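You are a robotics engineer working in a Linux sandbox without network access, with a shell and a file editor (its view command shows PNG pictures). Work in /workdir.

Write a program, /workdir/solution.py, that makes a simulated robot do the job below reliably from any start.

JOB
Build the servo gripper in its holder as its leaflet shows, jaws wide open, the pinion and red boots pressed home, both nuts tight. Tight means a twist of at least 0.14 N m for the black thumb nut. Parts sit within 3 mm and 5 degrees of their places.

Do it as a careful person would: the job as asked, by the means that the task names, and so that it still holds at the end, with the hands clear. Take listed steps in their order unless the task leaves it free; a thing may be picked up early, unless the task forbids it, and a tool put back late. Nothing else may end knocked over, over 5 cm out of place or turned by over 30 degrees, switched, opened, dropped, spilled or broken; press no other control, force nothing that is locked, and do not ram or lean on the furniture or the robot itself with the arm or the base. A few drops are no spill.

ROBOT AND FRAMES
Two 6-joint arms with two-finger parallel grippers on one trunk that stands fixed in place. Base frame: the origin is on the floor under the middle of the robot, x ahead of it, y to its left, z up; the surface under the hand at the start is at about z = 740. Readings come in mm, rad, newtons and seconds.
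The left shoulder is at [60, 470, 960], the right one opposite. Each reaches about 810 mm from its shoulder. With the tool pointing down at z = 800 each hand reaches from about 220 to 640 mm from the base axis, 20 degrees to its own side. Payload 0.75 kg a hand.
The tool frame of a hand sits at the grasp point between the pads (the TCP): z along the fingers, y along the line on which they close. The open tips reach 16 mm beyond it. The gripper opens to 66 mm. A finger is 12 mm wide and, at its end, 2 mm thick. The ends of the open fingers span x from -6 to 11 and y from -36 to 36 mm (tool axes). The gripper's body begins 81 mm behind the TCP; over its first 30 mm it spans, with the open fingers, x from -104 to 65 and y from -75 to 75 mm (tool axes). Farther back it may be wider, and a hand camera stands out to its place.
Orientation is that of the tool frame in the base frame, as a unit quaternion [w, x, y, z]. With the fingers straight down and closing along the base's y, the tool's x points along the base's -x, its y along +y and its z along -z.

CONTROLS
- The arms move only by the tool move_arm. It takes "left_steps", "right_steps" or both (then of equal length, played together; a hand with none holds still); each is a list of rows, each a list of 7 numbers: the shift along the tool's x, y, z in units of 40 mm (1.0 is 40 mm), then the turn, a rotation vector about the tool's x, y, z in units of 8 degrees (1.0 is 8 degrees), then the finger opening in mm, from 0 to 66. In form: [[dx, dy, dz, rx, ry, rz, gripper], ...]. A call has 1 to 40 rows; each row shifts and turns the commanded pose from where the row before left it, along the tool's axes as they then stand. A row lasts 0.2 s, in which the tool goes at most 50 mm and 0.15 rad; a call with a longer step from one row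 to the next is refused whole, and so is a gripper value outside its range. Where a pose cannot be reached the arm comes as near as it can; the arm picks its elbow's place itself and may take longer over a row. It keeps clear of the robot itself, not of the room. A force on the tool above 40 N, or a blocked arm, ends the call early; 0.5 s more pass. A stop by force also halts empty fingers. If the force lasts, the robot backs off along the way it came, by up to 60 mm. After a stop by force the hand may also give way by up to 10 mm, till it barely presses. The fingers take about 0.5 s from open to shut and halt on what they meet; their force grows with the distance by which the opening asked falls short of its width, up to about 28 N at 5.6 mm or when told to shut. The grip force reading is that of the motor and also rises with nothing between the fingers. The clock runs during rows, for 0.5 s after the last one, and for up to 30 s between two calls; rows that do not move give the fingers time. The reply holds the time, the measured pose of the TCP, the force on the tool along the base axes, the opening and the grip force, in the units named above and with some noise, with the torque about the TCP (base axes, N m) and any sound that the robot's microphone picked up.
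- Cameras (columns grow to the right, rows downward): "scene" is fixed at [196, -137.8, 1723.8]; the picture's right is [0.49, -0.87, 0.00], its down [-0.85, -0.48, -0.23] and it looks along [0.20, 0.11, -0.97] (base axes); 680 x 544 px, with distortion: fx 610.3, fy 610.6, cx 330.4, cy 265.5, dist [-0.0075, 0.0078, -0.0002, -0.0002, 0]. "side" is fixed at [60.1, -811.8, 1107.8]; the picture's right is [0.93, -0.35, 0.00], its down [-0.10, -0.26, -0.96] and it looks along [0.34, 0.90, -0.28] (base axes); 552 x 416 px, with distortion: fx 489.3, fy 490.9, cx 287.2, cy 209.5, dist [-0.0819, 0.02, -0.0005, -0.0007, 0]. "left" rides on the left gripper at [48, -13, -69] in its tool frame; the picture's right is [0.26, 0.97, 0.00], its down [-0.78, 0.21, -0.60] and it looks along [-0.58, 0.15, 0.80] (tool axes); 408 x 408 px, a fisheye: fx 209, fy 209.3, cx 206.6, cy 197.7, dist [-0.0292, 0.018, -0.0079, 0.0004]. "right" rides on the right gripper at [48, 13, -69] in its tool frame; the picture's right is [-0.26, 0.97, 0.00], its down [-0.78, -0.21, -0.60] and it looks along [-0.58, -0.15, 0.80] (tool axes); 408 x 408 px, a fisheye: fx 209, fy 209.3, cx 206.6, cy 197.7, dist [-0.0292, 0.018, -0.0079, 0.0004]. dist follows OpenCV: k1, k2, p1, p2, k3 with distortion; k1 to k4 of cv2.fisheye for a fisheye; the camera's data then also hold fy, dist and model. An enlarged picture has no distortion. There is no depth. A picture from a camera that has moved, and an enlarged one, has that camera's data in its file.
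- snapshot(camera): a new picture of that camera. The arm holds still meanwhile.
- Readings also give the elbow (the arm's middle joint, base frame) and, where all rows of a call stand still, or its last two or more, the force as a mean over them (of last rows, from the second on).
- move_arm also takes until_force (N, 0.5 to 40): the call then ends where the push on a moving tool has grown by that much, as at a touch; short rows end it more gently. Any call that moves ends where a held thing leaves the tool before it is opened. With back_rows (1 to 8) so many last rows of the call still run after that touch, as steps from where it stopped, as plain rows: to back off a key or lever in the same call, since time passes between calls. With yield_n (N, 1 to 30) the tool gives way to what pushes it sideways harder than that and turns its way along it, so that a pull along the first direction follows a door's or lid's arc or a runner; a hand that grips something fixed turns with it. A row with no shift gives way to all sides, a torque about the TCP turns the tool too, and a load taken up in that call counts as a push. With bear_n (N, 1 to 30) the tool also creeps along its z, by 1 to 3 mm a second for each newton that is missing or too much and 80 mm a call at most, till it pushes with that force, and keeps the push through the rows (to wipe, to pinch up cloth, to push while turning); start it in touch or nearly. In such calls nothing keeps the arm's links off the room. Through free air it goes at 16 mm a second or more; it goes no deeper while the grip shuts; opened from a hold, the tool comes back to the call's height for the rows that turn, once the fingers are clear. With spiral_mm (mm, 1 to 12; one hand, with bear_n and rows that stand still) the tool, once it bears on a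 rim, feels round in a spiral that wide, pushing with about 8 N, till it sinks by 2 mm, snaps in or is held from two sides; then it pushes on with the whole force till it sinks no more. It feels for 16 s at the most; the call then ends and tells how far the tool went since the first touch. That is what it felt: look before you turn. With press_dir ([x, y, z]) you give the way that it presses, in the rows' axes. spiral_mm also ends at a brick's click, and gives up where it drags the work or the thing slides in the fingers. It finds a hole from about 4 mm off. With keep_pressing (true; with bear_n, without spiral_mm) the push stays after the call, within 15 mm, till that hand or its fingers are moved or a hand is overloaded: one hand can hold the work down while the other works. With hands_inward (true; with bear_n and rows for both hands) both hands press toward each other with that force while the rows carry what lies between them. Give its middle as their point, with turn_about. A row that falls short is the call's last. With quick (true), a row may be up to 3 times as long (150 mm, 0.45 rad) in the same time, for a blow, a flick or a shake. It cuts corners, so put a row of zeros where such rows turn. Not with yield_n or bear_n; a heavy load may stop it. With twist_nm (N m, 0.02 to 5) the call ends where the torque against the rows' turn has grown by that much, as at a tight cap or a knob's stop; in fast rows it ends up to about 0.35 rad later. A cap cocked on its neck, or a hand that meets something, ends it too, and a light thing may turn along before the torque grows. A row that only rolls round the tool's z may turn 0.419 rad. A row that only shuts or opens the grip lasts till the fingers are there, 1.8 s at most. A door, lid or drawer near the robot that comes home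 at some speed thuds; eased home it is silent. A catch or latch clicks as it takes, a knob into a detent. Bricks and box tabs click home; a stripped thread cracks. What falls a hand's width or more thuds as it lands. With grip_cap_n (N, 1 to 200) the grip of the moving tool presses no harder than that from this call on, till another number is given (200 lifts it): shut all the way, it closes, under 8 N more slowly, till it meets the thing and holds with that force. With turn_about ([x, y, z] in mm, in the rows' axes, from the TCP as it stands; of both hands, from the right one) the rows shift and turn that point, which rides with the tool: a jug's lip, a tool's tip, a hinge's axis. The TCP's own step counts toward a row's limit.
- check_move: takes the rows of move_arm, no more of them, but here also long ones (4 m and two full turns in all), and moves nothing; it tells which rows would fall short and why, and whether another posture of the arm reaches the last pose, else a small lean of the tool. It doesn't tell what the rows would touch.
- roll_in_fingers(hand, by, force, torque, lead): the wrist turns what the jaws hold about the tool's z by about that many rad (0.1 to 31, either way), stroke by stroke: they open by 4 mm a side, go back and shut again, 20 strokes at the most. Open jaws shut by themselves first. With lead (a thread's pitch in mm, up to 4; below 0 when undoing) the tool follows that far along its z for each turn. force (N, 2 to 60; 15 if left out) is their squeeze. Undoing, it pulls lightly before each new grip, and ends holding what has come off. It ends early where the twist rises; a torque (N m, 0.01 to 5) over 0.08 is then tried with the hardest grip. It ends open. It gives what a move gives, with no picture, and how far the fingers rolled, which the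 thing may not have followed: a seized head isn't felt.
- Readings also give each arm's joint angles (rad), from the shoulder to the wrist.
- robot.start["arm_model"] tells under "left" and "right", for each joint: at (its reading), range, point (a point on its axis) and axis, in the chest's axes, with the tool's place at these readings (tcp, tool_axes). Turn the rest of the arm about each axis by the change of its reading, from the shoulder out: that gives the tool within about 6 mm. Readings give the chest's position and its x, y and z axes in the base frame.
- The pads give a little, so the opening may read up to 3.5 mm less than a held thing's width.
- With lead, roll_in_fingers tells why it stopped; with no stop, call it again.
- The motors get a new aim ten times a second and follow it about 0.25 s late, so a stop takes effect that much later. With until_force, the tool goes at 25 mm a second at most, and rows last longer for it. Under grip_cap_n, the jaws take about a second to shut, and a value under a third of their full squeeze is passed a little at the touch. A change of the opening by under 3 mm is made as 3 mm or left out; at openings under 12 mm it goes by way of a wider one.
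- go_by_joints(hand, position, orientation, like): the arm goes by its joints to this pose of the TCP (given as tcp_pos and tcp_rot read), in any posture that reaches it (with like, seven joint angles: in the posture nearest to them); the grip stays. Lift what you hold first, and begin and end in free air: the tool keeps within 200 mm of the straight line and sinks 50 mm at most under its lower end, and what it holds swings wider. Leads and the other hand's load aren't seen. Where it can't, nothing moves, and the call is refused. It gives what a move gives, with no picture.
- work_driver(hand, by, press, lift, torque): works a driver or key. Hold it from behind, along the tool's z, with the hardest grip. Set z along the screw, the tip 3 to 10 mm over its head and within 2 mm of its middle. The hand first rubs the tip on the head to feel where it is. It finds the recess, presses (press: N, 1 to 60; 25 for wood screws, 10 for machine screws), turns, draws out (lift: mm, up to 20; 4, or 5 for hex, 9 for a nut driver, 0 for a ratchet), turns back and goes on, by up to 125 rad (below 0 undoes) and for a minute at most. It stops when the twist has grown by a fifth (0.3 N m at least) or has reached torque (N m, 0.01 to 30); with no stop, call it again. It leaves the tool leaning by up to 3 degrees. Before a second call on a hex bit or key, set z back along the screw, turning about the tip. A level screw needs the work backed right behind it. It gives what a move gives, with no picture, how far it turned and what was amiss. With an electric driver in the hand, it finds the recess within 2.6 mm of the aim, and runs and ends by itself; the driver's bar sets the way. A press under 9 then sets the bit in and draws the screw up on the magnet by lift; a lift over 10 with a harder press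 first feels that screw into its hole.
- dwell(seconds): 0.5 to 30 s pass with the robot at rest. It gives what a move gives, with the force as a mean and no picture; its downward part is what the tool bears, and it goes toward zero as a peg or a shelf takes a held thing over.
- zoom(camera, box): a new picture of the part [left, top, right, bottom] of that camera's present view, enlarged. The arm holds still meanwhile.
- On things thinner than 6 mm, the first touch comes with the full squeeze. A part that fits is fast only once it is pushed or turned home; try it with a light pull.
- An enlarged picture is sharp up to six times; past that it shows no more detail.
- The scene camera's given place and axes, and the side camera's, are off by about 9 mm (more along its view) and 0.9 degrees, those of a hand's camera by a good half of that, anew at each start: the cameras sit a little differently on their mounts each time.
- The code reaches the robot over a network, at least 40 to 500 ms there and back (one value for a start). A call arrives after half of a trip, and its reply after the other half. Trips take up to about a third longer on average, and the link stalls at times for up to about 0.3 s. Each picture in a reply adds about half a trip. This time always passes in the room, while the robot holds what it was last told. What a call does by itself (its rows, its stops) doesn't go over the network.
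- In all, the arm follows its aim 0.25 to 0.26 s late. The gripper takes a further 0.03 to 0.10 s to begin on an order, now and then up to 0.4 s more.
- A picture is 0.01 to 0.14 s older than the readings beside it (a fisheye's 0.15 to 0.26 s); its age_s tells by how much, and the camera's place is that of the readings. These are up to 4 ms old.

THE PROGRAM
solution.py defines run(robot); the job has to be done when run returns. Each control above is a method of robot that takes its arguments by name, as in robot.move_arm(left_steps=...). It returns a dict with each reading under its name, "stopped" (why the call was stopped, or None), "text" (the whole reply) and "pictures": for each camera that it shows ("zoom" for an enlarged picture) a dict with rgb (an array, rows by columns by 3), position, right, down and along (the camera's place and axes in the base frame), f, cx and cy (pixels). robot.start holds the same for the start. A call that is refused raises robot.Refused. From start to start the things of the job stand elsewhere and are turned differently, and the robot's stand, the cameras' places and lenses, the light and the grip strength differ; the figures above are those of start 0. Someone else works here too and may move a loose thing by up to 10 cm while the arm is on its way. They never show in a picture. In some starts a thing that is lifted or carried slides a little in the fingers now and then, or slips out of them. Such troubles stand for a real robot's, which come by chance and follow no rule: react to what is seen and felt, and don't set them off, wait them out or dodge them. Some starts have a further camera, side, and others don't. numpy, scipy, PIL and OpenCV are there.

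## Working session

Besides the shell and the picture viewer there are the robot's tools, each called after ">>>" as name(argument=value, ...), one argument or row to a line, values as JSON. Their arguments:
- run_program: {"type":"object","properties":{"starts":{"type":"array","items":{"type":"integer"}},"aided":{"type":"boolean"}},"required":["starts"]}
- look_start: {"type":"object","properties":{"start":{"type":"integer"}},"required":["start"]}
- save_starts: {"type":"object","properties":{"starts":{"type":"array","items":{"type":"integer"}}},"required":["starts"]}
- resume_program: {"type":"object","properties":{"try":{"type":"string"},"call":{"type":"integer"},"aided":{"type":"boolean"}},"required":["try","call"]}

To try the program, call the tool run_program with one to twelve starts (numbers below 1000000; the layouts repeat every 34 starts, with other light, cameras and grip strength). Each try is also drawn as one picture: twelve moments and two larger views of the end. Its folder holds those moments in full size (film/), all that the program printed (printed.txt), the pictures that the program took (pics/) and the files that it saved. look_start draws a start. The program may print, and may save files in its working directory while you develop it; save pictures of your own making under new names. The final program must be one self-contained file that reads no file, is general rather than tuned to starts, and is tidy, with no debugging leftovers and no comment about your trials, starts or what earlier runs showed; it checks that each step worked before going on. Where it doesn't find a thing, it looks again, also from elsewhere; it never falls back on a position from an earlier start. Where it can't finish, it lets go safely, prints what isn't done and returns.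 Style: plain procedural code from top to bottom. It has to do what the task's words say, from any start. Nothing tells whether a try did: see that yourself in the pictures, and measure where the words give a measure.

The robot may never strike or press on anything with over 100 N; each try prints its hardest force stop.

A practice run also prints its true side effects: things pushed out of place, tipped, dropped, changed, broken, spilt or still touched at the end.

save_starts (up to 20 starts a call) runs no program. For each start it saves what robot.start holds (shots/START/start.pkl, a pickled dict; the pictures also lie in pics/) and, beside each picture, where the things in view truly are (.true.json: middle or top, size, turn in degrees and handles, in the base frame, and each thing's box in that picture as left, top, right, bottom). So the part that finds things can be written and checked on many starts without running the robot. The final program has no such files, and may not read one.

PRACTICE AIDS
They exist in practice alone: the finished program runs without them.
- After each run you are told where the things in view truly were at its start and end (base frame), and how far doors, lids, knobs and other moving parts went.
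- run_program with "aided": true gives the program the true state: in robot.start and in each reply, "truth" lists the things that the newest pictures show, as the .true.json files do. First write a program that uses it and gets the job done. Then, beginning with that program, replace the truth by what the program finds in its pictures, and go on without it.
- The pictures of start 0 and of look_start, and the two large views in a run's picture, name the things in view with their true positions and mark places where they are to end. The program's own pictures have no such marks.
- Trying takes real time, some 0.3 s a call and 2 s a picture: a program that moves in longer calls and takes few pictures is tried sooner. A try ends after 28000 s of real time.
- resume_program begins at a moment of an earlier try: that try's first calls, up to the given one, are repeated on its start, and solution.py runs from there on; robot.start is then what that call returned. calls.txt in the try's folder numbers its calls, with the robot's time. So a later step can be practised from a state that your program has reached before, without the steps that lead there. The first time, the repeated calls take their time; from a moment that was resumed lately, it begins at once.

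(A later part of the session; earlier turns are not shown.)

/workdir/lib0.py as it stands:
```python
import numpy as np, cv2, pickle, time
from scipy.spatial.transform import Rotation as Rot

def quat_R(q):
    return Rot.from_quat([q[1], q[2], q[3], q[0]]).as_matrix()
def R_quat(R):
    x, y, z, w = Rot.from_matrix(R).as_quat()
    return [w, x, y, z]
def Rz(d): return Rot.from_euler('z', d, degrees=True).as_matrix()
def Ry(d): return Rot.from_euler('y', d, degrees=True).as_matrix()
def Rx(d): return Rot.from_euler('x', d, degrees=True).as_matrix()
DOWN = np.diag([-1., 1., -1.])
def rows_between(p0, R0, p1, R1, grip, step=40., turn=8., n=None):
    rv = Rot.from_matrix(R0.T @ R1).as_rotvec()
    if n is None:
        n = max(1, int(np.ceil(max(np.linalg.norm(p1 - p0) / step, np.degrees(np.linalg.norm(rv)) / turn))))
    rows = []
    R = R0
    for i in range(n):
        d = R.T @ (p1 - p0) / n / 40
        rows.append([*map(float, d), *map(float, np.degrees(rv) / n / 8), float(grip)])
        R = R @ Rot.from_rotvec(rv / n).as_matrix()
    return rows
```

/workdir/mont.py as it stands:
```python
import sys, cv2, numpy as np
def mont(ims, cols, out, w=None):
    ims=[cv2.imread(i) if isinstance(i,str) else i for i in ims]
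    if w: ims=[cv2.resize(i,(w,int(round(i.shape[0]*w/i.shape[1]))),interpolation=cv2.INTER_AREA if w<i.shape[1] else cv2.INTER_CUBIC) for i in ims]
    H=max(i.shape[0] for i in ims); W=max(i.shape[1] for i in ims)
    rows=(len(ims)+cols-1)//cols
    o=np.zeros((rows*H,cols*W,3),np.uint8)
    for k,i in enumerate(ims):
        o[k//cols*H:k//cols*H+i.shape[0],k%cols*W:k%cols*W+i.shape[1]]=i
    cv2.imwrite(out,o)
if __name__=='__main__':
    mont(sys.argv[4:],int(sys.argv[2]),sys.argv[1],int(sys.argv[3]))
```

View /workdir/v/a.png

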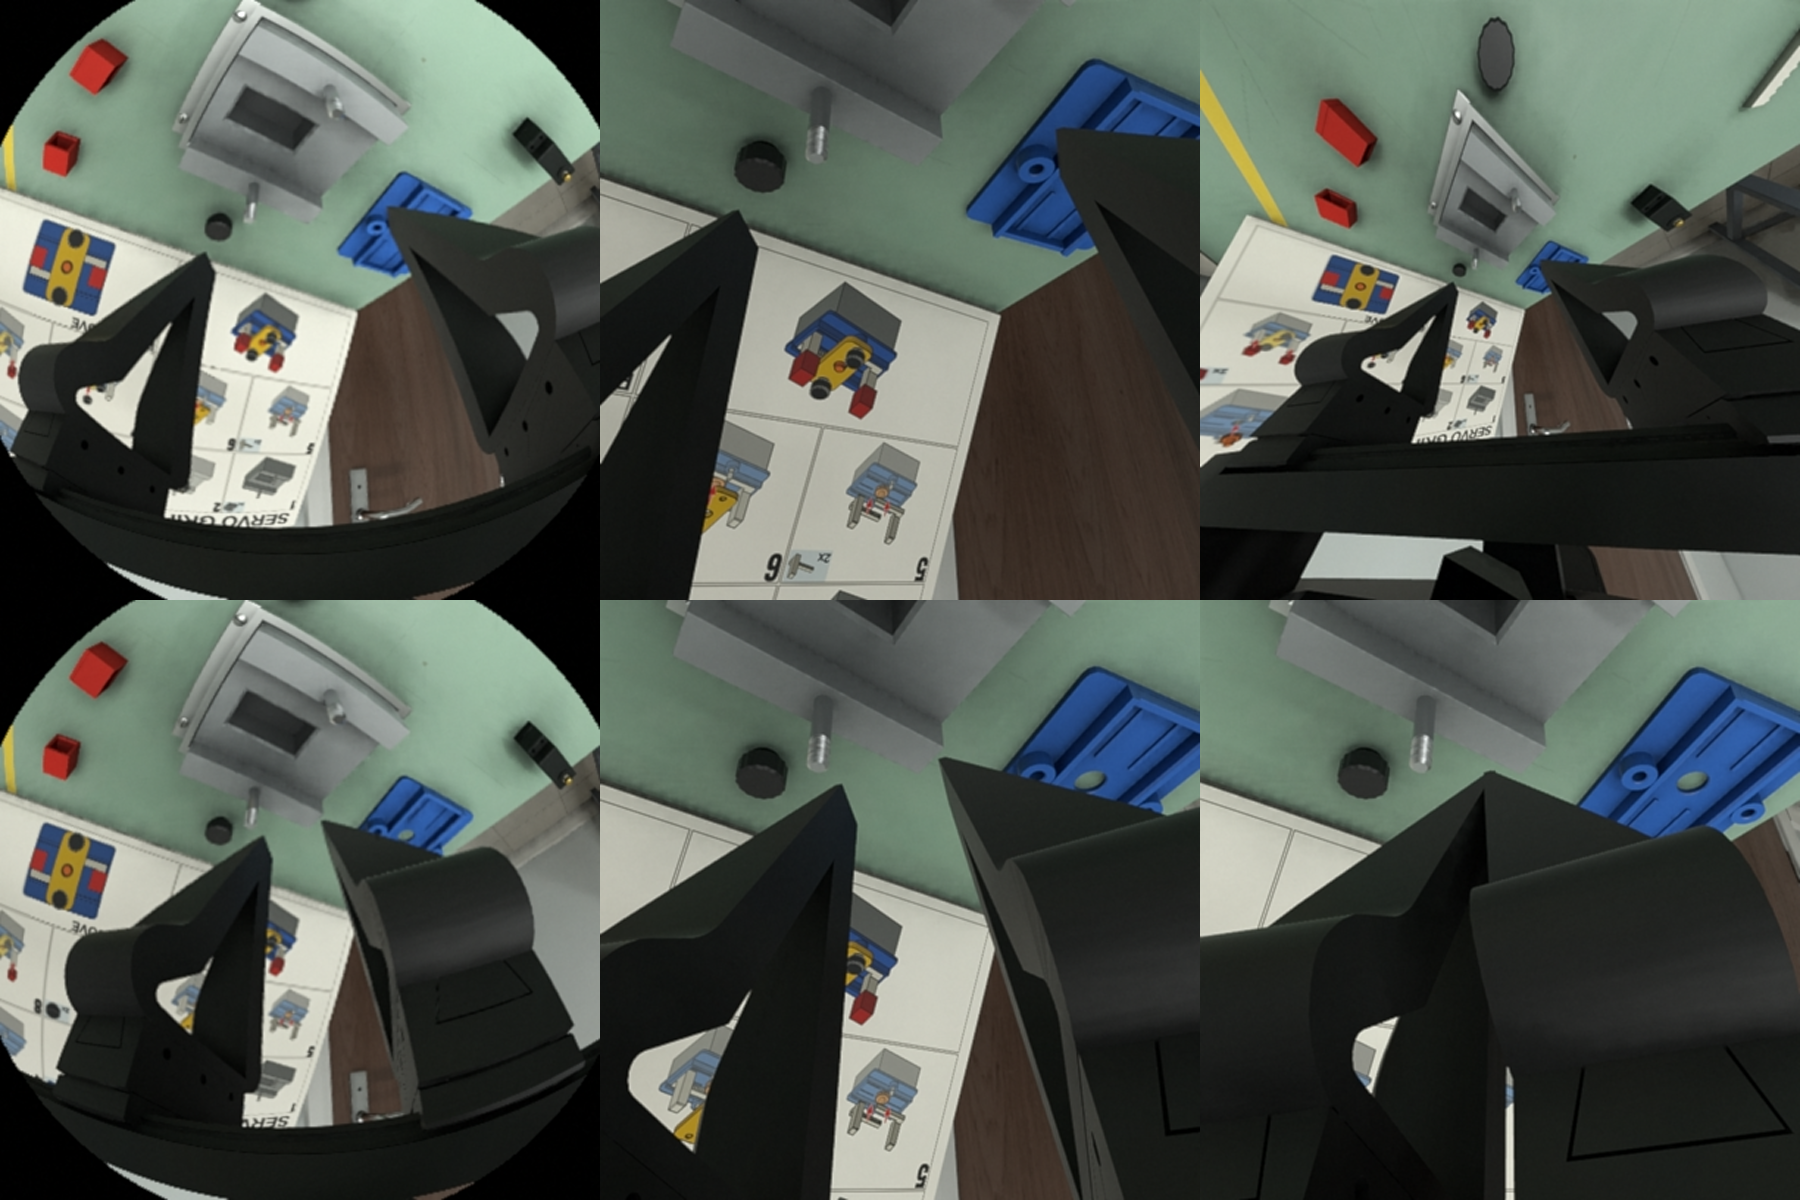

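```bash
cd /workdir; cat > kin0.py <<'EOF'
import numpy as np
from lib0 import *
def poe(am, q, chest):
    R=np.eye(3); t=np.zeros(3)
    for p,a,q0,qi in zip(am['point'],am['axis'],am['at'],q):
        a=np.array(a); 
        if np.linalg.norm(a)<.5: continue
        Ri=Rot.from_rotvec(a/np.linalg.norm(a)*(qi-q0)).as_matrix()
        p=np.array(p); t=t+R@(p-Ri@p); R=R@Ri
    return R@np.array(am['tcp'])+t+chest, R@np.array(am['tool_axes']).T
L1,L2,L3,BEND=305.9,300.0,199.7,0.196
def rz(a): c,s=np.cos(a),np.sin(a); return np.array([[c,-s,0],[s,c,0],[0,0,1.]])
def ry(a): c,s=np.cos(a),np.sin(a); return np.array([[c,0,s],[0,1.,0],[-s,0,c]])
def fk(S,sg,q):
    R=rz(sg*q[0]); e=S+R@ry(q[1]+BEND)@[0,0,L1]
    R=R@ry(q[1]+q[2]); w=e+R[:,2]*L2
    R=R@rz(sg*q[3])@ry(q[4])@rz(sg*q[5])
    return w+R[:,2]*L3,R
def ik(S,sg,p,R):
    w=p-R[:,2]*L3-S; d=np.linalg.norm(w)
    if d>L1+L2-1: return None
    a=np.arctan2(w[1],w[0]); el=np.arctan2(np.hypot(w[0],w[1]),w[2])
    u=el-np.arccos((L1*L1+d*d-L2*L2)/(2*L1*d)); f=el+np.arccos((L2*L2+d*d-L1*L1)/(2*L2*d))
    M=(rz(a)@ry(f)).T@R
    return np.array([sg*a,u-BEND,f-u+BEND,sg*np.arctan2(M[1,2],M[0,2]),np.arccos(M[2,2]),sg*np.arctan2(M[2,1],-M[2,0])])
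if __name__=='__main__':
  import pickle
  for s in range(5):
    d=pickle.load(open(f'shots/{s}/start.pkl','rb'))
    for h,sg in(('left',-1),('right',1)):
        am=d['arm_model'][h]; S=np.array(am['point'][1])
        q=np.delete(am['at'],2)
        p,R=fk(S,sg,q); print(np.round(p-am['tcp'],2), np.abs(R-np.array(am['tool_axes']).T).max().round(4), np.round(ik(S,sg,p,R)-q,5))
        q7=np.array(am['at'])+np.array([.3,.2,0,-.3,.7,-.4,1.]); p2,R2=poe(am,q7,np.zeros(3)); p,R=fk(S,sg,np.delete(q7,2)); print('   ',np.round(p-p2,2),np.abs(R-R2).max().round(4))
EOF
python3 kin0.py
```

```text
[-0.02  0.03  0.08] 0.0009 [ 0. -0.  0. -0. -0.  0.]
    [-0.02 -0.01  0.1 ] 0.0011
[-0.08  0.03  0.09] 0.0008 [ 0. -0.  0.  0.  0.  0.]
    [-0.02  0.03  0.12] 0.001
[-0.06 -0.06  0.1 ] 0.0009 [ 0.  0. -0. -0.  0.  0.]
    [-0.01 -0.04  0.12] 0.0011
[-0.11  0.05  0.09] 0.0009 [ 0. -0.  0. -0.  0.  0.]
    [-0.01  0.01  0.13] 0.0009
[-0.06 -0.01  0.02] 0.0009 [ 0. -0.  0. -0.  0. -0.]
    [-0.04 -0.01 -0.  ] 0.0009
[-0.06  0.1   0.13] 0.0008 [ 0.  0.  0. -0. -0.  0.]
    [0.02 0.05 0.22] 0.001
[-0.08 -0.07  0.07] 0.0008 [ 0.  0.  0.  0. -0.  0.]
    [ 0.01 -0.1   0.11] 0.0009
[-0.05  0.06  0.1 ] 0.0009 [-0.  0. -0.  0.  0. -0.]
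    [0.09 0.06 0.17] 0.001
[-0.02 -0.02  0.08] 0.001 [ 0.  0. -0.  0.  0.  0.]
    [ 0.1  -0.    0.09] 0.0009
[-0.1   0.    0.06] 0.0009 [ 0. -0.  0.  0.  0.  0.]
    [-0.09  0.04  0.17] 0.001
```

```bash
cd /workdir; cat > dev0.py <<'EOF'
import sys; sys.path.insert(0,'/workdir')
from kin0 import *
SG={'left':-1,'right':1}
SH={'left':np.array([60,470,960.]),'right':np.array([60,-470,960.])}
LIM=np.array([[-3.05,3.05],[-1.81,1.22],[.035,3.1],[-3.05,3.05],[-1.83,2.19],[-3.05,3.05]])
class Rec:
    def __init__(s,robot):
        s.r=robot; s.log=[('start',{},robot.start,0)]; s.last=robot.start; s.f=open('log.txt','w')
        s.q={h:np.delete(robot.start[h+'_joint angles'],2) for h in SG}
        s.g={h:66 for h in SG}
    def p(s,*a): print(*a,file=s.f,flush=True)
    def call(s,name,tag='',**kw):
        t=time.time(); r=getattr(s.r,name)(**kw); s.log.append((name,dict(kw,tag=tag),r,time.time()-t))
        if 'time' in r: s.last=r
        s.p(len(s.log)-1,name,tag,'%.1f s'%(time.time()-t),r.get('time'),r['stopped'])
        return r
    def save(s): pickle.dump(s.log,open('rec.pkl','wb'))
    def ok(s,h,p,R):
        q=ik(SH[h],SG[h],np.array(p,float),R)
        return q is not None and q[2]>.5 and q[4]>.25 and np.all(q>LIM[:,0]+.1) and np.all(q<LIM[:,1]-.1) and abs(q[3])<1.7
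    def go(s,h,p,R,g=None,hold=1):
        if g is not None: s.g[h]=g
        q1=ik(SH[h],SG[h],np.array(p,float),R); q0=s.q[h]
        pa,Ra=fk(SH[h],SG[h],q0)
        for n in range(1,200):
            P=[fk(SH[h],SG[h],q0+(q1-q0)*k/n) for k in range(n+1)]
            rows=[rows_between(*a,*b,s.g[h],n=1)[0] for a,b in zip(P,P[1:])]
            A=np.array(rows)
            if np.linalg.norm(A[:,:3],axis=1).max()<1.1 and np.linalg.norm(A[:,3:6],axis=1).max()<1.03: break
        rows+=[[0,0,0,0,0,0,s.g[h]]]*hold
        for i in range(0,len(rows),40): r=s.call('move_arm',**{h+'_steps':rows[i:i+40]})
        s.q[h]=q1
        return r
def pose(az,lean,flip=False):
    return Rz(az)@Ry(-lean)@DOWN@Rz(180 if flip else 0)
CAM={'left':np.array([48,-13,-69.]),'right':np.array([48,13,-69.])}
EOF
cat > solution.py <<'EOF'
import sys; sys.path.insert(0,'/workdir')
from dev0 import *
def run(robot):
    d=Rec(robot)
    try: body(d)
    finally: d.save()
def body(d):
    park={'left':[300,400,1050],'right':[300,-480,1050]}
    for h in SG: d.go(h,park[h],DOWN)
    r=d.call('snapshot',camera='scene')
    T=r['truth']
    H=np.array([t for t in T if t['name']=='gripper housing'][0]['centre'])
    sc=r['pictures']['scene']
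    def box(c,p,rad):
        v=np.array(p)-c['position']; z=v@c['along']; u=np.array([v@c['right'],v@c['down']])/z*c['f']+[c['cx'],c['cy']]; w=rad/z*c['f']
        hh,ww=c['rgb'].shape[:2]
        return [int(max(0,u[0]-w)),int(max(0,u[1]-w)),int(min(ww,u[0]+w)),int(min(hh,u[1]+w))]
    d.call('zoom',tag='housing',camera='scene',box=box(sc,H,90))
    rng=np.random.default_rng(int(H[0]+H[1]))
    for h in SG:
        a0=np.degrees(np.arctan2(*(H-SH[h])[1::-1]))
        c=[]
        while len(c)<12:
            flip=rng.random()<.25
            R=pose(a0+rng.uniform(-65,65),rng.uniform(0,50),flip)
            view=R@np.array([-.35,-.1*SG[h],.93]); view/=np.linalg.norm(view)
            p=H-view*rng.uniform(140,200)-R@CAM[h]+rng.uniform(-15,15,3)
            if p[2]<845 or (p+R@[62,0,-69])[2]<850 or (p+R@[-102,0,-96])[2]<850 or not d.ok(h,p,R): 
                if rng.random()<.0003: break
                continue
            c.append((flip,ik(SH[h],SG[h],p,R)[5],p,R))
        c.sort(key=lambda x:x[1])
        for i,(f,_,p,R) in enumerate(c):
            if i==0 or abs(_-c[i-1][1])>1.5: 
                if i: d.go(h,c[i-1][2]+[0,0,60]+(SH[h]-H)*.1,c[i-1][3],hold=0)
                d.go(h,p+[0,0,60]+(SH[h]-H)*.1,R,hold=0)
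            d.go(h,p,R,g=[66,66,40,20,8,0][i%6],hold=3)
            d.call('zoom',tag='H '+h,camera=h,box=[60,10,350,300])
        if c: d.go(h,p+[0,0,60]+(SH[h]-H)*.1,R,hold=0)
        d.go(h,park[h],DOWN,g=66)
EOF
```

```text
(no output)
```

>>> run_program(
  starts=[0,2,8,14],
  aided=true,
)

```text
start 0: the program crashed; ended at 6 s after 3 calls; force stops 0; side effects: none; picture: runs/004_start0/film.png
truly, at the start (base frame, mm): gripper servo middle [381.0, 93.0, 761.0], turned -78.0 degrees; guide plate middle [519.0, 86.0, 746.0], turned 10.0 degrees; gripper cover middle [408.0, -231.0, 744.0], turned 125.0 degrees; rack jaw middle [321.0, -243.0, 765.0], turned -106.0 degrees; rack jaw middle [290.0, 56.0, 765.0], turned -135.0 degrees; pinion middle [393.0, -153.0, 752.0], turned -139.0 degrees; finger boot middle [578.0, -190.0, 749.0], turned 178.0 degrees; black thumb nut middle [414.0, -97.0, 748.0], turned -86.0 degrees; finger boot middle [503.0, -173.0, 749.0], turned 71.0 degrees; black thumb nut middle [594.0, -50.0, 748.0], turned -105.0 degrees; yellow gear motor middle [405.0, -325.0, 751.0], turned -90.0 degrees; battery middle [328.0, -325.0, 747.0], turned -86.0 degrees; battery middle [286.0, -325.0, 747.0], turned -93.0 degrees; rover wheel middle [406.0, -405.0, 771.0], turned 0.0 degrees; gripper housing middle [485.0, -55.0, 778.0], turned -90.0 degrees; bumper middle [303.0, -435.0, 749.0], turned -96.0 degrees
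truly, at the end (base frame, mm): gripper servo middle [381.0, 93.0, 761.0], turned -78.0 degrees; guide plate middle [519.0, 86.0, 746.0], turned 10.0 degrees; gripper cover middle [408.0, -231.0, 744.0], turned 125.0 degrees; rack jaw middle [321.0, -243.0, 765.0], turned -106.0 degrees; rack jaw middle [290.0, 56.0, 765.0], turned -135.0 degrees; pinion middle [393.0, -153.0, 752.0], turned -139.0 degrees; finger boot middle [578.0, -190.0, 749.0], turned 178.0 degrees; black thumb nut middle [414.0, -97.0, 748.0], turned -86.0 degrees; finger boot middle [503.0, -173.0, 749.0], turned 71.0 degrees; black thumb nut middle [594.0, -50.0, 748.0], turned -105.0 degrees; spacer sleeve middle [310.0, -520.0, 754.0], turned 90.0 degrees; bumper middle [303.0, -435.0, 749.0], turned -96.0 degrees; rover wheel middle [406.0, -405.0, 771.0], turned 0.0 degrees; spacer sleeve middle [316.0, -570.0, 754.0], turned 90.0 degrees; spacer sleeve middle [310.0, -620.0, 754.0], turned 90.0 degrees; battery middle [286.0, -325.0, 747.0], turned -93.0 degrees
Traceback (most recent call last):
  File "solution.py", line 5, in run
    try: body(d)
         ~~~~^^^
  File "solution.py", line 12, in body
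    H=np.array([t for t in T if t['name']=='gripper housing'][0]['centre'])
               ~~~~~~~~~~~~~~~~~~~~~~~~~~~~~~~~~~~~~~~~~~~~~~^^^
IndexError: list index out of range

start 2: the program crashed; ended at 7 s after 3 calls; force stops 0; side effects: none; picture: runs/004_start2/film.png
truly, at the start (base frame, mm): gripper servo middle [377.0, -57.0, 761.0], turned -120.0 degrees; guide plate middle [494.0, 130.0, 746.0], turned -96.0 degrees; gripper cover middle [440.0, -165.0, 744.0], turned -132.0 degrees; rack jaw middle [359.0, 136.0, 765.0], turned 73.0 degrees; rack jaw middle [289.0, 196.0, 765.0], turned -169.0 degrees; pinion middle [356.0, -218.0, 752.0], turned -147.0 degrees; finger boot middle [287.0, 3.0, 749.0], turned 113.0 degrees; black thumb nut middle [521.0, -109.0, 748.0], turned -80.0 degrees; finger boot middle [399.0, 72.0, 749.0], turned -171.0 degrees; black thumb nut middle [312.0, 57.0, 748.0], turned -32.0 degrees; battery middle [328.0, -275.0, 747.0], turned -86.0 degrees; gripper housing middle [485.0, -5.0, 778.0], turned -90.0 degrees; battery middle [286.0, -275.0, 747.0], turned -93.0 degrees; yellow gear motor middle [405.0, -275.0, 751.0], turned -90.0 degrees; rover wheel middle [406.0, -355.0, 771.0], turned 0.0 degrees; bumper middle [303.0, -385.0, 749.0], turned -96.0 degrees
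truly, at the end (base frame, mm): gripper servo middle [377.0, -57.0, 761.0], turned -120.0 degrees; guide plate middle [494.0, 130.0, 746.0], turned -96.0 degrees; gripper cover middle [440.0, -165.0, 744.0], turned -132.0 degrees; rack jaw middle [359.0, 136.0, 765.0], turned 73.0 degrees; rack jaw middle [289.0, 196.0, 765.0], turned -169.0 degrees; pinion middle [356.0, -218.0, 752.0], turned -147.0 degrees; finger boot middle [287.0, 3.0, 749.0], turned 113.0 degrees; black thumb nut middle [521.0, -109.0, 748.0], turned -80.0 degrees; finger boot middle [399.0, 72.0, 749.0], turned -171.0 degrees; black thumb nut middle [312.0, 57.0, 748.0], turned -32.0 degrees; spacer sleeve middle [310.0, -470.0, 754.0], turned 90.0 degrees; spacer sleeve middle [316.0, -520.0, 754.0], turned 90.0 degrees; spacer sleeve middle [310.0, -570.0, 754.0], turned 90.0 degrees; bumper middle [303.0, -385.0, 749.0], turned -96.0 degrees; rover wheel middle [406.0, -355.0, 771.0], turned 0.0 degrees; rover chassis middle [480.0, -520.0, 780.0], turned -90.0 degrees
Traceback (most recent call last):
  File "solution.py", line 5, in run
    try: body(d)
         ~~~~^^^
  File "solution.py", line 12, in body
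    H=np.array([t for t in T if t['name']=='gripper housing'][0]['centre'])
               ~~~~~~~~~~~~~~~~~~~~~~~~~~~~~~~~~~~~~~~~~~~~~~^^^
IndexError: list index out of range

start 8: the program crashed; ended at 7 s after 3 calls; force stops 0; side effects: none; picture: runs/004_start8/film.png
truly, at the start (base frame, mm): gripper servo middle [370.0, 6.0, 761.0], turned 152.0 degrees; guide plate middle [502.0, 174.0, 746.0], turned -177.0 degrees; gripper cover middle [566.0, -118.0, 744.0], turned -99.0 degrees; rack jaw middle [389.0, 195.0, 765.0], turned -139.0 degrees; rack jaw middle [357.0, 111.0, 765.0], turned 41.0 degrees; pinion middle [559.0, -35.0, 752.0], turned -14.0 degrees; finger boot middle [289.0, 6.0, 749.0], turned -174.0 degrees; black thumb nut middle [384.0, -76.0, 748.0], turned 70.0 degrees; finger boot middle [370.0, -148.0, 749.0], turned -160.0 degrees; black thumb nut middle [305.0, -55.0, 748.0], turned -122.0 degrees; battery middle [328.0, -225.0, 747.0], turned -86.0 degrees; battery middle [286.0, -225.0, 747.0], turned -93.0 degrees; gripper housing middle [485.0, 45.0, 778.0], turned -90.0 degrees; yellow gear motor middle [405.0, -225.0, 751.0], turned -90.0 degrees; rover wheel middle [406.0, -305.0, 771.0], turned 0.0 degrees; bumper middle [303.0, -335.0, 749.0], turned -96.0 degrees
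truly, at the end (base frame, mm): gripper servo middle [370.0, 6.0, 761.0], turned 152.0 degrees; guide plate middle [502.0, 174.0, 746.0], turned -177.0 degrees; gripper cover middle [566.0, -118.0, 744.0], turned -99.0 degrees; rack jaw middle [389.0, 195.0, 765.0], turned -139.0 degrees; rack jaw middle [357.0, 111.0, 765.0], turned 41.0 degrees; pinion middle [559.0, -35.0, 752.0], turned -14.0 degrees; finger boot middle [289.0, 6.0, 749.0], turned -174.0 degrees; black thumb nut middle [384.0, -76.0, 748.0], turned 70.0 degrees; finger boot middle [370.0, -148.0, 749.0], turned -160.0 degrees; black thumb nut middle [305.0, -55.0, 748.0], turned -122.0 degrees; spacer sleeve middle [316.0, -470.0, 754.0], turned 90.0 degrees; spacer sleeve middle [310.0, -520.0, 754.0], turned 90.0 degrees; spacer sleeve middle [310.0, -420.0, 754.0], turned 90.0 degrees; bumper middle [303.0, -335.0, 749.0], turned -96.0 degrees; rover chassis middle [480.0, -470.0, 780.0], turned -90.0 degrees; rover wheel middle [406.0, -305.0, 771.0], turned 0.0 degrees
Traceback (most recent call last):
  File "solution.py", line 5, in run
    try: body(d)
         ~~~~^^^
  File "solution.py", line 12, in body
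    H=np.array([t for t in T if t['name']=='gripper housing'][0]['centre'])
               ~~~~~~~~~~~~~~~~~~~~~~~~~~~~~~~~~~~~~~~~~~~~~~^^^
IndexError: list index out of range

start 14: the program crashed; ended at 5 s after 3 calls; force stops 0; side effects: none; picture: runs/004_start14/film.png
truly, at the start (base frame, mm): gripper servo middle [360.0, 112.0, 761.0], turned 131.0 degrees; guide plate middle [572.0, 236.0, 746.0], turned -72.0 degrees; gripper cover middle [314.0, -43.0, 744.0], turned -63.0 degrees; rack jaw middle [386.0, 210.0, 765.0], turned 66.0 degrees; rack jaw middle [309.0, 242.0, 765.0], turned -158.0 degrees; pinion middle [593.0, -17.0, 752.0], turned -53.0 degrees; finger boot middle [276.0, 82.0, 749.0], turned 151.0 degrees; black thumb nut middle [403.0, -60.0, 748.0], turned -95.0 degrees; finger boot middle [529.0, -28.0, 749.0], turned 174.0 degrees; black thumb nut middle [304.0, 183.0, 748.0], turned -126.0 degrees; battery middle [286.0, -175.0, 747.0], turned -93.0 degrees; battery middle [328.0, -175.0, 747.0], turned -86.0 degrees; yellow gear motor middle [405.0, -175.0, 751.0], turned -90.0 degrees; rover wheel middle [406.0, -255.0, 771.0], turned 0.0 degrees; bumper middle [303.0, -285.0, 749.0], turned -96.0 degrees; gripper housing middle [485.0, 95.0, 778.0], turned -90.0 degrees
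truly, at the end (base frame, mm): gripper servo middle [360.0, 112.0, 761.0], turned 131.0 degrees; guide plate middle [572.0, 236.0, 746.0], turned -72.0 degrees; gripper cover middle [314.0, -43.0, 744.0], turned -63.0 degrees; rack jaw middle [386.0, 210.0, 765.0], turned 66.0 degrees; rack jaw middle [309.0, 242.0, 765.0], turned -158.0 degrees; pinion middle [593.0, -17.0, 752.0], turned -53.0 degrees; finger boot middle [276.0, 82.0, 749.0], turned 151.0 degrees; black thumb nut middle [403.0, -60.0, 748.0], turned -95.0 degrees; finger boot middle [529.0, -28.0, 749.0], turned 174.0 degrees; black thumb nut middle [304.0, 183.0, 748.0], turned -126.0 degrees; spacer sleeve middle [310.0, -470.0, 754.0], turned 90.0 degrees; spacer sleeve middle [316.0, -420.0, 754.0], turned 90.0 degrees; spacer sleeve middle [310.0, -370.0, 754.0], turned 90.0 degrees; rover chassis middle [480.0, -420.0, 780.0], turned -90.0 degrees; bumper middle [303.0, -285.0, 749.0], turned -96.0 degrees; rover wheel middle [406.0, -255.0, 771.0], turned 0.0 degrees
Traceback (most recent call last):
  File "solution.py", line 5, in run
    try: body(d)
         ~~~~^^^
  File "solution.py", line 12, in body
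    H=np.array([t for t in T if t['name']=='gripper housing'][0]['centre'])
               ~~~~~~~~~~~~~~~~~~~~~~~~~~~~~~~~~~~~~~~~~~~~~~^^^
IndexError: list index out of range
```

```bash
cd /workdir; head -30 runs/004_start0/log.txt; tail -3 runs/004_start0/log.txt
```

```text
1 move_arm  1.1 s 2.9 None
2 move_arm  1.1 s 5.5 None
3 snapshot  1.3 s None None
1 move_arm  1.1 s 2.9 None
2 move_arm  1.1 s 5.5 None
3 snapshot  1.3 s None None
```

```bash
cd /workdir; sed -i "s/T=r\['truth'\]/T=r['truth']+d.r.start['truth']/" solution.py
```

```text
(no output)
```

>>> run_program(
  starts=[0,2,8],
  aided=true,
)

```text
start 0: the program ran to its end; ended at 91 s after 58 calls; force stops 0; side effects: none; picture: runs/005_start0/film.png
truly, at the start (base frame, mm): gripper servo middle [381.0, 93.0, 761.0], turned -78.0 degrees; guide plate middle [519.0, 86.0, 746.0], turned 10.0 degrees; gripper cover middle [408.0, -231.0, 744.0], turned 125.0 degrees; rack jaw middle [321.0, -243.0, 765.0], turned -106.0 degrees; rack jaw middle [290.0, 56.0, 765.0], turned -135.0 degrees; pinion middle [393.0, -153.0, 752.0], turned -139.0 degrees; finger boot middle [578.0, -190.0, 749.0], turned 178.0 degrees; black thumb nut middle [414.0, -97.0, 748.0], turned -86.0 degrees; finger boot middle [503.0, -173.0, 749.0], turned 71.0 degrees; black thumb nut middle [594.0, -50.0, 748.0], turned -105.0 degrees; yellow gear motor middle [405.0, -325.0, 751.0], turned -90.0 degrees; battery middle [328.0, -325.0, 747.0], turned -86.0 degrees; battery middle [286.0, -325.0, 747.0], turned -93.0 degrees; rover wheel middle [406.0, -405.0, 771.0], turned 0.0 degrees; gripper housing middle [485.0, -55.0, 778.0], turned -90.0 degrees; bumper middle [303.0, -435.0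, 749.0], turned -96.0 degrees
truly, at the end (base frame, mm): gripper servo middle [381.0, 93.0, 761.0], turned -78.0 degrees; guide plate middle [519.0, 86.0, 746.0], turned 10.0 degrees; gripper cover middle [408.0, -231.0, 744.0], turned 125.0 degrees; rack jaw middle [321.0, -243.0, 765.0], turned -106.0 degrees; rack jaw middle [290.0, 56.0, 765.0], turned -135.0 degrees; pinion middle [393.0, -153.0, 752.0], turned -139.0 degrees; finger boot middle [578.0, -190.0, 749.0], turned 178.0 degrees; black thumb nut middle [414.0, -97.0, 748.0], turned -86.0 degrees; finger boot middle [503.0, -173.0, 749.0], turned 71.0 degrees; black thumb nut middle [594.0, -50.0, 748.0], turned -105.0 degrees; spacer sleeve middle [310.0, -520.0, 754.0], turned 90.0 degrees; bumper middle [303.0, -435.0, 749.0], turned -96.0 degrees; rover wheel middle [406.0, -405.0, 771.0], turned 0.0 degrees; spacer sleeve middle [316.0, -570.0, 754.0], turned 90.0 degrees; spacer sleeve middle [310.0, -620.0, 754.0], turned 90.0 degrees; battery middle [286.0, -325.0, 747.0], turned -93.0 degrees

start 2: the program ran to its end; ended at 103 s after 58 calls; force stops 0; side effects: none; picture: runs/005_start2/film.png
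truly, at the start (base frame, mm): gripper servo middle [377.0, -57.0, 761.0], turned -120.0 degrees; guide plate middle [494.0, 130.0, 746.0], turned -96.0 degrees; gripper cover middle [440.0, -165.0, 744.0], turned -132.0 degrees; rack jaw middle [359.0, 136.0, 765.0], turned 73.0 degrees; rack jaw middle [289.0, 196.0, 765.0], turned -169.0 degrees; pinion middle [356.0, -218.0, 752.0], turned -147.0 degrees; finger boot middle [287.0, 3.0, 749.0], turned 113.0 degrees; black thumb nut middle [521.0, -109.0, 748.0], turned -80.0 degrees; finger boot middle [399.0, 72.0, 749.0], turned -171.0 degrees; black thumb nut middle [312.0, 57.0, 748.0], turned -32.0 degrees; battery middle [328.0, -275.0, 747.0], turned -86.0 degrees; gripper housing middle [485.0, -5.0, 778.0], turned -90.0 degrees; battery middle [286.0, -275.0, 747.0], turned -93.0 degrees; yellow gear motor middle [405.0, -275.0, 751.0], turned -90.0 degrees; rover wheel middle [406.0, -355.0, 771.0], turned 0.0 degrees; bumper middle [303.0, -385.0, 749.0], turned -96.0 degrees
truly, at the end (base frame, mm): gripper servo middle [377.0, -57.0, 761.0], turned -120.0 degrees; guide plate middle [494.0, 130.0, 746.0], turned -96.0 degrees; gripper cover middle [440.0, -165.0, 744.0], turned -132.0 degrees; rack jaw middle [359.0, 136.0, 765.0], turned 73.0 degrees; rack jaw middle [289.0, 196.0, 765.0], turned -169.0 degrees; pinion middle [356.0, -218.0, 752.0], turned -147.0 degrees; finger boot middle [287.0, 3.0, 749.0], turned 113.0 degrees; black thumb nut middle [521.0, -109.0, 748.0], turned -80.0 degrees; finger boot middle [399.0, 72.0, 749.0], turned -171.0 degrees; black thumb nut middle [312.0, 57.0, 748.0], turned -32.0 degrees; spacer sleeve middle [310.0, -470.0, 754.0], turned 90.0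 degrees; spacer sleeve middle [316.0, -520.0, 754.0], turned 90.0 degrees; spacer sleeve middle [310.0, -570.0, 754.0], turned 90.0 degrees; bumper middle [303.0, -385.0, 749.0], turned -96.0 degrees; rover wheel middle [406.0, -355.0, 771.0], turned 0.0 degrees; rover chassis middle [480.0, -520.0, 780.0], turned -90.0 degrees

start 8: the program ran to its end; ended at 94 s after 58 calls; force stops 0; side effects: none; picture: runs/005_start8/film.png
truly, at the start (base frame, mm): gripper servo middle [370.0, 6.0, 761.0], turned 152.0 degrees; guide plate middle [502.0, 174.0, 746.0], turned -177.0 degrees; gripper cover middle [566.0, -118.0, 744.0], turned -99.0 degrees; rack jaw middle [389.0, 195.0, 765.0], turned -139.0 degrees; rack jaw middle [357.0, 111.0, 765.0], turned 41.0 degrees; pinion middle [559.0, -35.0, 752.0], turned -14.0 degrees; finger boot middle [289.0, 6.0, 749.0], turned -174.0 degrees; black thumb nut middle [384.0, -76.0, 748.0], turned 70.0 degrees; finger boot middle [370.0, -148.0, 749.0], turned -160.0 degrees; black thumb nut middle [305.0, -55.0, 748.0], turned -122.0 degrees; battery middle [328.0, -225.0, 747.0], turned -86.0 degrees; battery middle [286.0, -225.0, 747.0], turned -93.0 degrees; gripper housing middle [485.0, 45.0, 778.0], turned -90.0 degrees; yellow gear motor middle [405.0, -225.0, 751.0], turned -90.0 degrees; rover wheel middle [406.0, -305.0, 771.0], turned 0.0 degrees; bumper middle [303.0, -335.0, 749.0], turned -96.0 degrees
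truly, at the end (base frame, mm): gripper servo middle [370.0, 6.0, 761.0], turned 152.0 degrees; guide plate middle [502.0, 174.0, 746.0], turned -177.0 degrees; gripper cover middle [566.0, -118.0, 744.0], turned -99.0 degrees; rack jaw middle [389.0, 195.0, 765.0], turned -139.0 degrees; rack jaw middle [357.0, 111.0, 765.0], turned 41.0 degrees; pinion middle [559.0, -35.0, 752.0], turned -14.0 degrees; finger boot middle [289.0, 6.0, 749.0], turned -174.0 degrees; black thumb nut middle [384.0, -76.0, 748.0], turned 70.0 degrees; finger boot middle [370.0, -148.0, 749.0], turned -160.0 degrees; black thumb nut middle [305.0, -55.0, 748.0], turned -122.0 degrees; spacer sleeve middle [316.0, -470.0, 754.0], turned 90.0 degrees; spacer sleeve middle [310.0, -520.0, 754.0], turned 90.0 degrees; spacer sleeve middle [310.0, -420.0, 754.0], turned 90.0 degrees; bumper middle [303.0, -335.0, 749.0], turned -96.0 degrees; rover chassis middle [480.0, -470.0, 780.0], turned -90.0 degrees; rover wheel middle [406.0, -305.0, 771.0], turned 0.0 degrees
```

```bash
cd /workdir; head -12 runs/005_start0/log.txt; tail -3 runs/005_start0/log.txt
```

```text
1 move_arm  1.4 s 2.9 None
2 move_arm  1.1 s 5.5 None
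3 snapshot  1.0 s None None
4 zoom housing 0.7 s None None
5 move_arm  2.8 s 12.6 None
6 move_arm  1.1 s 14.6 None
7 zoom H left 0.7 s None None
8 move_arm  0.8 s 17.1 None
9 zoom H left 0.6 s None None
10 move_arm  0.6 s 19.2 None
11 zoom H left 0.9 s None None
12 move_arm  1.7 s 23.9 None
56 zoom H right 0.9 s None None
57 move_arm  0.6 s 87.5 None
58 move_arm  1.5 s 91.3 None
```

```bash
cd /workdir; cat > solution.py <<'EOF'
import sys; sys.path.insert(0,'/workdir')
from dev0 import *
def run(robot):
    d=Rec(robot)
    try: body(d)
    finally: d.save()
def box(c,p,rad):
    v=np.array(p)-c['position']; z=v@c['along']; u=np.array([v@c['right'],v@c['down']])/z*c['f']+[c['cx'],c['cy']]; w=rad/z*c['f']
    hh,ww=c['rgb'].shape[:2]
    return [int(max(0,u[0]-w)),int(max(0,u[1]-w)),int(min(ww,u[0]+w)),int(min(hh,u[1]+w))]
def body(d):
    park={'left':[300,400,1050],'right':[300,-480,1050]}
    for h in SG: d.go(h,park[h],DOWN)
    r=d.call('snapshot',camera='scene')
    T={(t['name'],tuple(t['centre'])):t for t in r['truth']+d.r.start['truth'] if t['name'].startswith(('gripper','guide','rack','pinion','finger','black'))}
    T=list(T.values())
    sc=r['pictures']['scene']; sd=d.r.start['pictures']['side']
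    for t in T:
        tag='%s|%s|%s'%(t['name'],t['centre'],t['yaw'])
        for cn,c in (('scene',sc),('side',sd)):
            try: d.call('zoom',tag=tag,camera=cn,box=box(c,t['centre'],max(45,max(t['size'])*.9)))
            except Exception as e: d.p(e)
    for h in SG:
        for t in sorted(T,key=lambda t:t['centre'][1]):
            P=np.array(t['centre'])
            if np.linalg.norm(P-SH[h])>min(np.linalg.norm(P-SH[g]) for g in SG): continue
            a0=np.degrees(np.arctan2(*(P-SH[h])[1::-1]))
            tag='%s|%s|%s'%(t['name'],t['centre'],t['yaw'])
            for da,ln in ((-35,0),(35,20)):
                for lean in range(ln,50,5):
                    R=pose(a0+da,lean)
                    view=R@np.array([-.35,-.1*SG[h],.93]); view/=np.linalg.norm(view)
                    p=P-view*170-R@CAM[h]; 
                    if p[2]<845: p=p-view*(845-p[2])/-view[2]
                    if d.ok(h,p,R): break
                else: continue
                r=d.go(h,p,R,hold=1)
                w=60 if max(t['size'])<45 else 100
                d.call('zoom',tag=tag,camera=h,box=[206-w,145-w,206+w,145+w])
        d.go(h,park[h],DOWN,g=66)
    h='right' if sd['position'][1]<0 else 'left'
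    p=np.array([300,-300*SG[h],920.])
    v=p-sd['position']; a=np.degrees(np.arctan2(v[1],v[0]))
    for da in (0,-90*SG[h],-180*SG[h]):
        for g in (66,0):
            d.go(h,p,pose(a+da,0),g=g,hold=4)
            d.call('zoom',tag='grip %d %d'%(da,g),camera='side',box=box(sd,p+[0,0,60],120))
            d.call('zoom',tag='tip %d %d'%(da,g),camera='side',box=box(sd,p+[0,0,10],55))
    for h in SG:
        d.go(h,[350,-120*SG[h],880],pose(0,-20),g=66)
        for g in (66,55,44,33,22,11,0):
            d.go(h,[350,-120*SG[h],880],pose(0,-20),g=g,hold=3)
            d.call('zoom',tag='open %s %d'%(h,g),camera=h,box=[90,90,320,320])
        d.go(h,park[h],DOWN,g=66)
EOF
```

```text
(no output)
```

>>> run_program(
  starts=[0,8,14],
  aided=true,
)

```text
start 0: the program ran to its end; ended at 170 s after 121 calls; force stops 0; side effects: none; picture: runs/006_start0/film.png
truly, at the start (base frame, mm): gripper servo middle [381.0, 93.0, 761.0], turned -78.0 degrees; guide plate middle [519.0, 86.0, 746.0], turned 10.0 degrees; gripper cover middle [408.0, -231.0, 744.0], turned 125.0 degrees; rack jaw middle [321.0, -243.0, 765.0], turned -106.0 degrees; rack jaw middle [290.0, 56.0, 765.0], turned -135.0 degrees; pinion middle [393.0, -153.0, 752.0], turned -139.0 degrees; finger boot middle [578.0, -190.0, 749.0], turned 178.0 degrees; black thumb nut middle [414.0, -97.0, 748.0], turned -86.0 degrees; finger boot middle [503.0, -173.0, 749.0], turned 71.0 degrees; black thumb nut middle [594.0, -50.0, 748.0], turned -105.0 degrees; yellow gear motor middle [405.0, -325.0, 751.0], turned -90.0 degrees; battery middle [328.0, -325.0, 747.0], turned -86.0 degrees; battery middle [286.0, -325.0, 747.0], turned -93.0 degrees; rover wheel middle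 [406.0, -405.0, 771.0], turned 0.0 degrees; gripper housing middle [485.0, -55.0, 778.0], turned -90.0 degrees; bumper middle [303.0, -435.0, 749.0], turned -96.0 degrees
truly, at the end (base frame, mm): gripper servo middle [381.0, 93.0, 761.0], turned -78.0 degrees; guide plate middle [519.0, 86.0, 746.0], turned 10.0 degrees; gripper cover middle [408.0, -231.0, 744.0], turned 125.0 degrees; rack jaw middle [321.0, -243.0, 765.0], turned -106.0 degrees; rack jaw middle [290.0, 56.0, 765.0], turned -135.0 degrees; pinion middle [393.0, -153.0, 752.0], turned -139.0 degrees; finger boot middle [578.0, -190.0, 749.0], turned 178.0 degrees; black thumb nut middle [414.0, -97.0, 748.0], turned -86.0 degrees; finger boot middle [503.0, -173.0, 749.0], turned 71.0 degrees; black thumb nut middle [594.0, -50.0, 748.0], turned -105.0 degrees; spacer sleeve middle [310.0, -520.0, 754.0], turned 90.0 degrees; bumper middle [303.0, -435.0, 749.0], turned -96.0 degrees; rover wheel middle [406.0, -405.0, 771.0], turned 0.0 degrees; spacer sleeve middle [316.0, -570.0, 754.0], turned 90.0 degrees; spacer sleeve middle [310.0, -620.0, 754.0], turned 90.0 degrees; battery middle [286.0, -325.0, 747.0], turned -93.0 degrees

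start 8: the program ran to its end; ended at 182 s after 121 calls; force stops 0; side effects: none; picture: runs/006_start8/film.png
truly, at the start (base frame, mm): gripper servo middle [370.0, 6.0, 761.0], turned 152.0 degrees; guide plate middle [502.0, 174.0, 746.0], turned -177.0 degrees; gripper cover middle [566.0, -118.0, 744.0], turned -99.0 degrees; rack jaw middle [389.0, 195.0, 765.0], turned -139.0 degrees; rack jaw middle [357.0, 111.0, 765.0], turned 41.0 degrees; pinion middle [559.0, -35.0, 752.0], turned -14.0 degrees; finger boot middle [289.0, 6.0, 749.0], turned -174.0 degrees; black thumb nut middle [384.0, -76.0, 748.0], turned 70.0 degrees; finger boot middle [370.0, -148.0, 749.0], turned -160.0 degrees; black thumb nut middle [305.0, -55.0, 748.0], turned -122.0 degrees; battery middle [328.0, -225.0, 747.0], turned -86.0 degrees; battery middle [286.0, -225.0, 747.0], turned -93.0 degrees; gripper housing middle [485.0, 45.0, 778.0], turned -90.0 degrees; yellow gear motor middle [405.0, -225.0, 751.0], turned -90.0 degrees; rover wheel middle [406.0, -305.0, 771.0], turned 0.0 degrees; bumper middle [303.0, -335.0, 749.0], turned -96.0 degrees
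truly, at the end (base frame, mm): gripper servo middle [370.0, 6.0, 761.0], turned 152.0 degrees; guide plate middle [502.0, 174.0, 746.0], turned -177.0 degrees; gripper cover middle [566.0, -118.0, 744.0], turned -99.0 degrees; rack jaw middle [389.0, 195.0, 765.0], turned -139.0 degrees; rack jaw middle [357.0, 111.0, 765.0], turned 41.0 degrees; pinion middle [559.0, -35.0, 752.0], turned -14.0 degrees; finger boot middle [289.0, 6.0, 749.0], turned -174.0 degrees; black thumb nut middle [384.0, -76.0, 748.0], turned 70.0 degrees; finger boot middle [370.0, -148.0, 749.0], turned -160.0 degrees; black thumb nut middle [305.0, -55.0, 748.0], turned -122.0 degrees; spacer sleeve middle [316.0, -470.0, 754.0], turned 90.0 degrees; spacer sleeve middle [310.0, -520.0, 754.0], turned 90.0 degrees; spacer sleeve middle [310.0, -420.0, 754.0], turned 90.0 degrees; bumper middle [303.0, -335.0, 749.0], turned -96.0 degrees; rover chassis middle [480.0, -470.0, 780.0], turned -90.0 degrees; rover wheel middle [406.0, -305.0, 771.0], turned 0.0 degrees

start 14: the program ran to its end; ended at 131 s after 121 calls; force stops 0; side effects: none; picture: runs/006_start14/film.png
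truly, at the start (base frame, mm): gripper servo middle [360.0, 112.0, 761.0], turned 131.0 degrees; guide plate middle [572.0, 236.0, 746.0], turned -72.0 degrees; gripper cover middle [314.0, -43.0, 744.0], turned -63.0 degrees; rack jaw middle [386.0, 210.0, 765.0], turned 66.0 degrees; rack jaw middle [309.0, 242.0, 765.0], turned -158.0 degrees; pinion middle [593.0, -17.0, 752.0], turned -53.0 degrees; finger boot middle [276.0, 82.0, 749.0], turned 151.0 degrees; black thumb nut middle [403.0, -60.0, 748.0], turned -95.0 degrees; finger boot middle [529.0, -28.0, 749.0], turned 174.0 degrees; black thumb nut middle [304.0, 183.0, 748.0], turned -126.0 degrees; battery middle [286.0, -175.0, 747.0], turned -93.0 degrees; battery middle [328.0, -175.0, 747.0], turned -86.0 degrees; yellow gear motor middle [405.0, -175.0, 751.0], turned -90.0 degrees; rover wheel middle [406.0, -255.0, 771.0], turned 0.0 degrees; bumper middle [303.0, -285.0, 749.0], turned -96.0 degrees; gripper housing middle [485.0, 95.0, 778.0], turned -90.0 degrees
truly, at the end (base frame, mm): gripper servo middle [360.0, 112.0, 761.0], turned 131.0 degrees; guide plate middle [572.0, 236.0, 746.0], turned -72.0 degrees; gripper cover middle [314.0, -43.0, 744.0], turned -63.0 degrees; rack jaw middle [386.0, 210.0, 765.0], turned 66.0 degrees; rack jaw middle [309.0, 242.0, 765.0], turned -158.0 degrees; pinion middle [593.0, -17.0, 752.0], turned -53.0 degrees; finger boot middle [276.0, 82.0, 749.0], turned 151.0 degrees; black thumb nut middle [403.0, -60.0, 748.0], turned -95.0 degrees; finger boot middle [529.0, -28.0, 749.0], turned 174.0 degrees; black thumb nut middle [304.0, 183.0, 748.0], turned -126.0 degrees; spacer sleeve middle [310.0, -470.0, 754.0], turned 90.0 degrees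; spacer sleeve middle [316.0, -420.0, 754.0], turned 90.0 degrees; spacer sleeve middle [310.0, -370.0, 754.0], turned 90.0 degrees; rover chassis middle [480.0, -420.0, 780.0], turned -90.0 degrees; bumper middle [303.0, -285.0, 749.0], turned -96.0 degrees; rover wheel middle [406.0, -255.0, 771.0], turned 0.0 degrees
```

```bash
cd /workdir; cat > show.py <<'EOF'
import pickle,sys,cv2,re
from mont import mont
def pics(run,pat):
    L=pickle.load(open(f'runs/{run}/rec.pkl','rb'))
    out=[]
    for i,(n,kw,r,t) in enumerate(L):
        if n in('zoom','snapshot') and re.search(pat,kw['tag']+' '+kw['camera']): out.append((i,kw,list(r['pictures'].values())[0]))
    return out
if __name__=='__main__':
    ims=[]
    for run in sys.argv[1].split(','):
      for i,kw,p in pics(run,sys.argv[2]):
        im=p['rgb'][...,::-1].copy(); cv2.putText(im,f'{i} {kw["tag"][:30]}',(3,14),0,.45,(255,255,255),1); ims.append(im)
    mont(ims,int(sys.argv[3]),'v/a.png',int(sys.argv[4]))
EOF
python3 show.py 006_start0 'grip |tip ' 4 480
```

```text
(no output)
```

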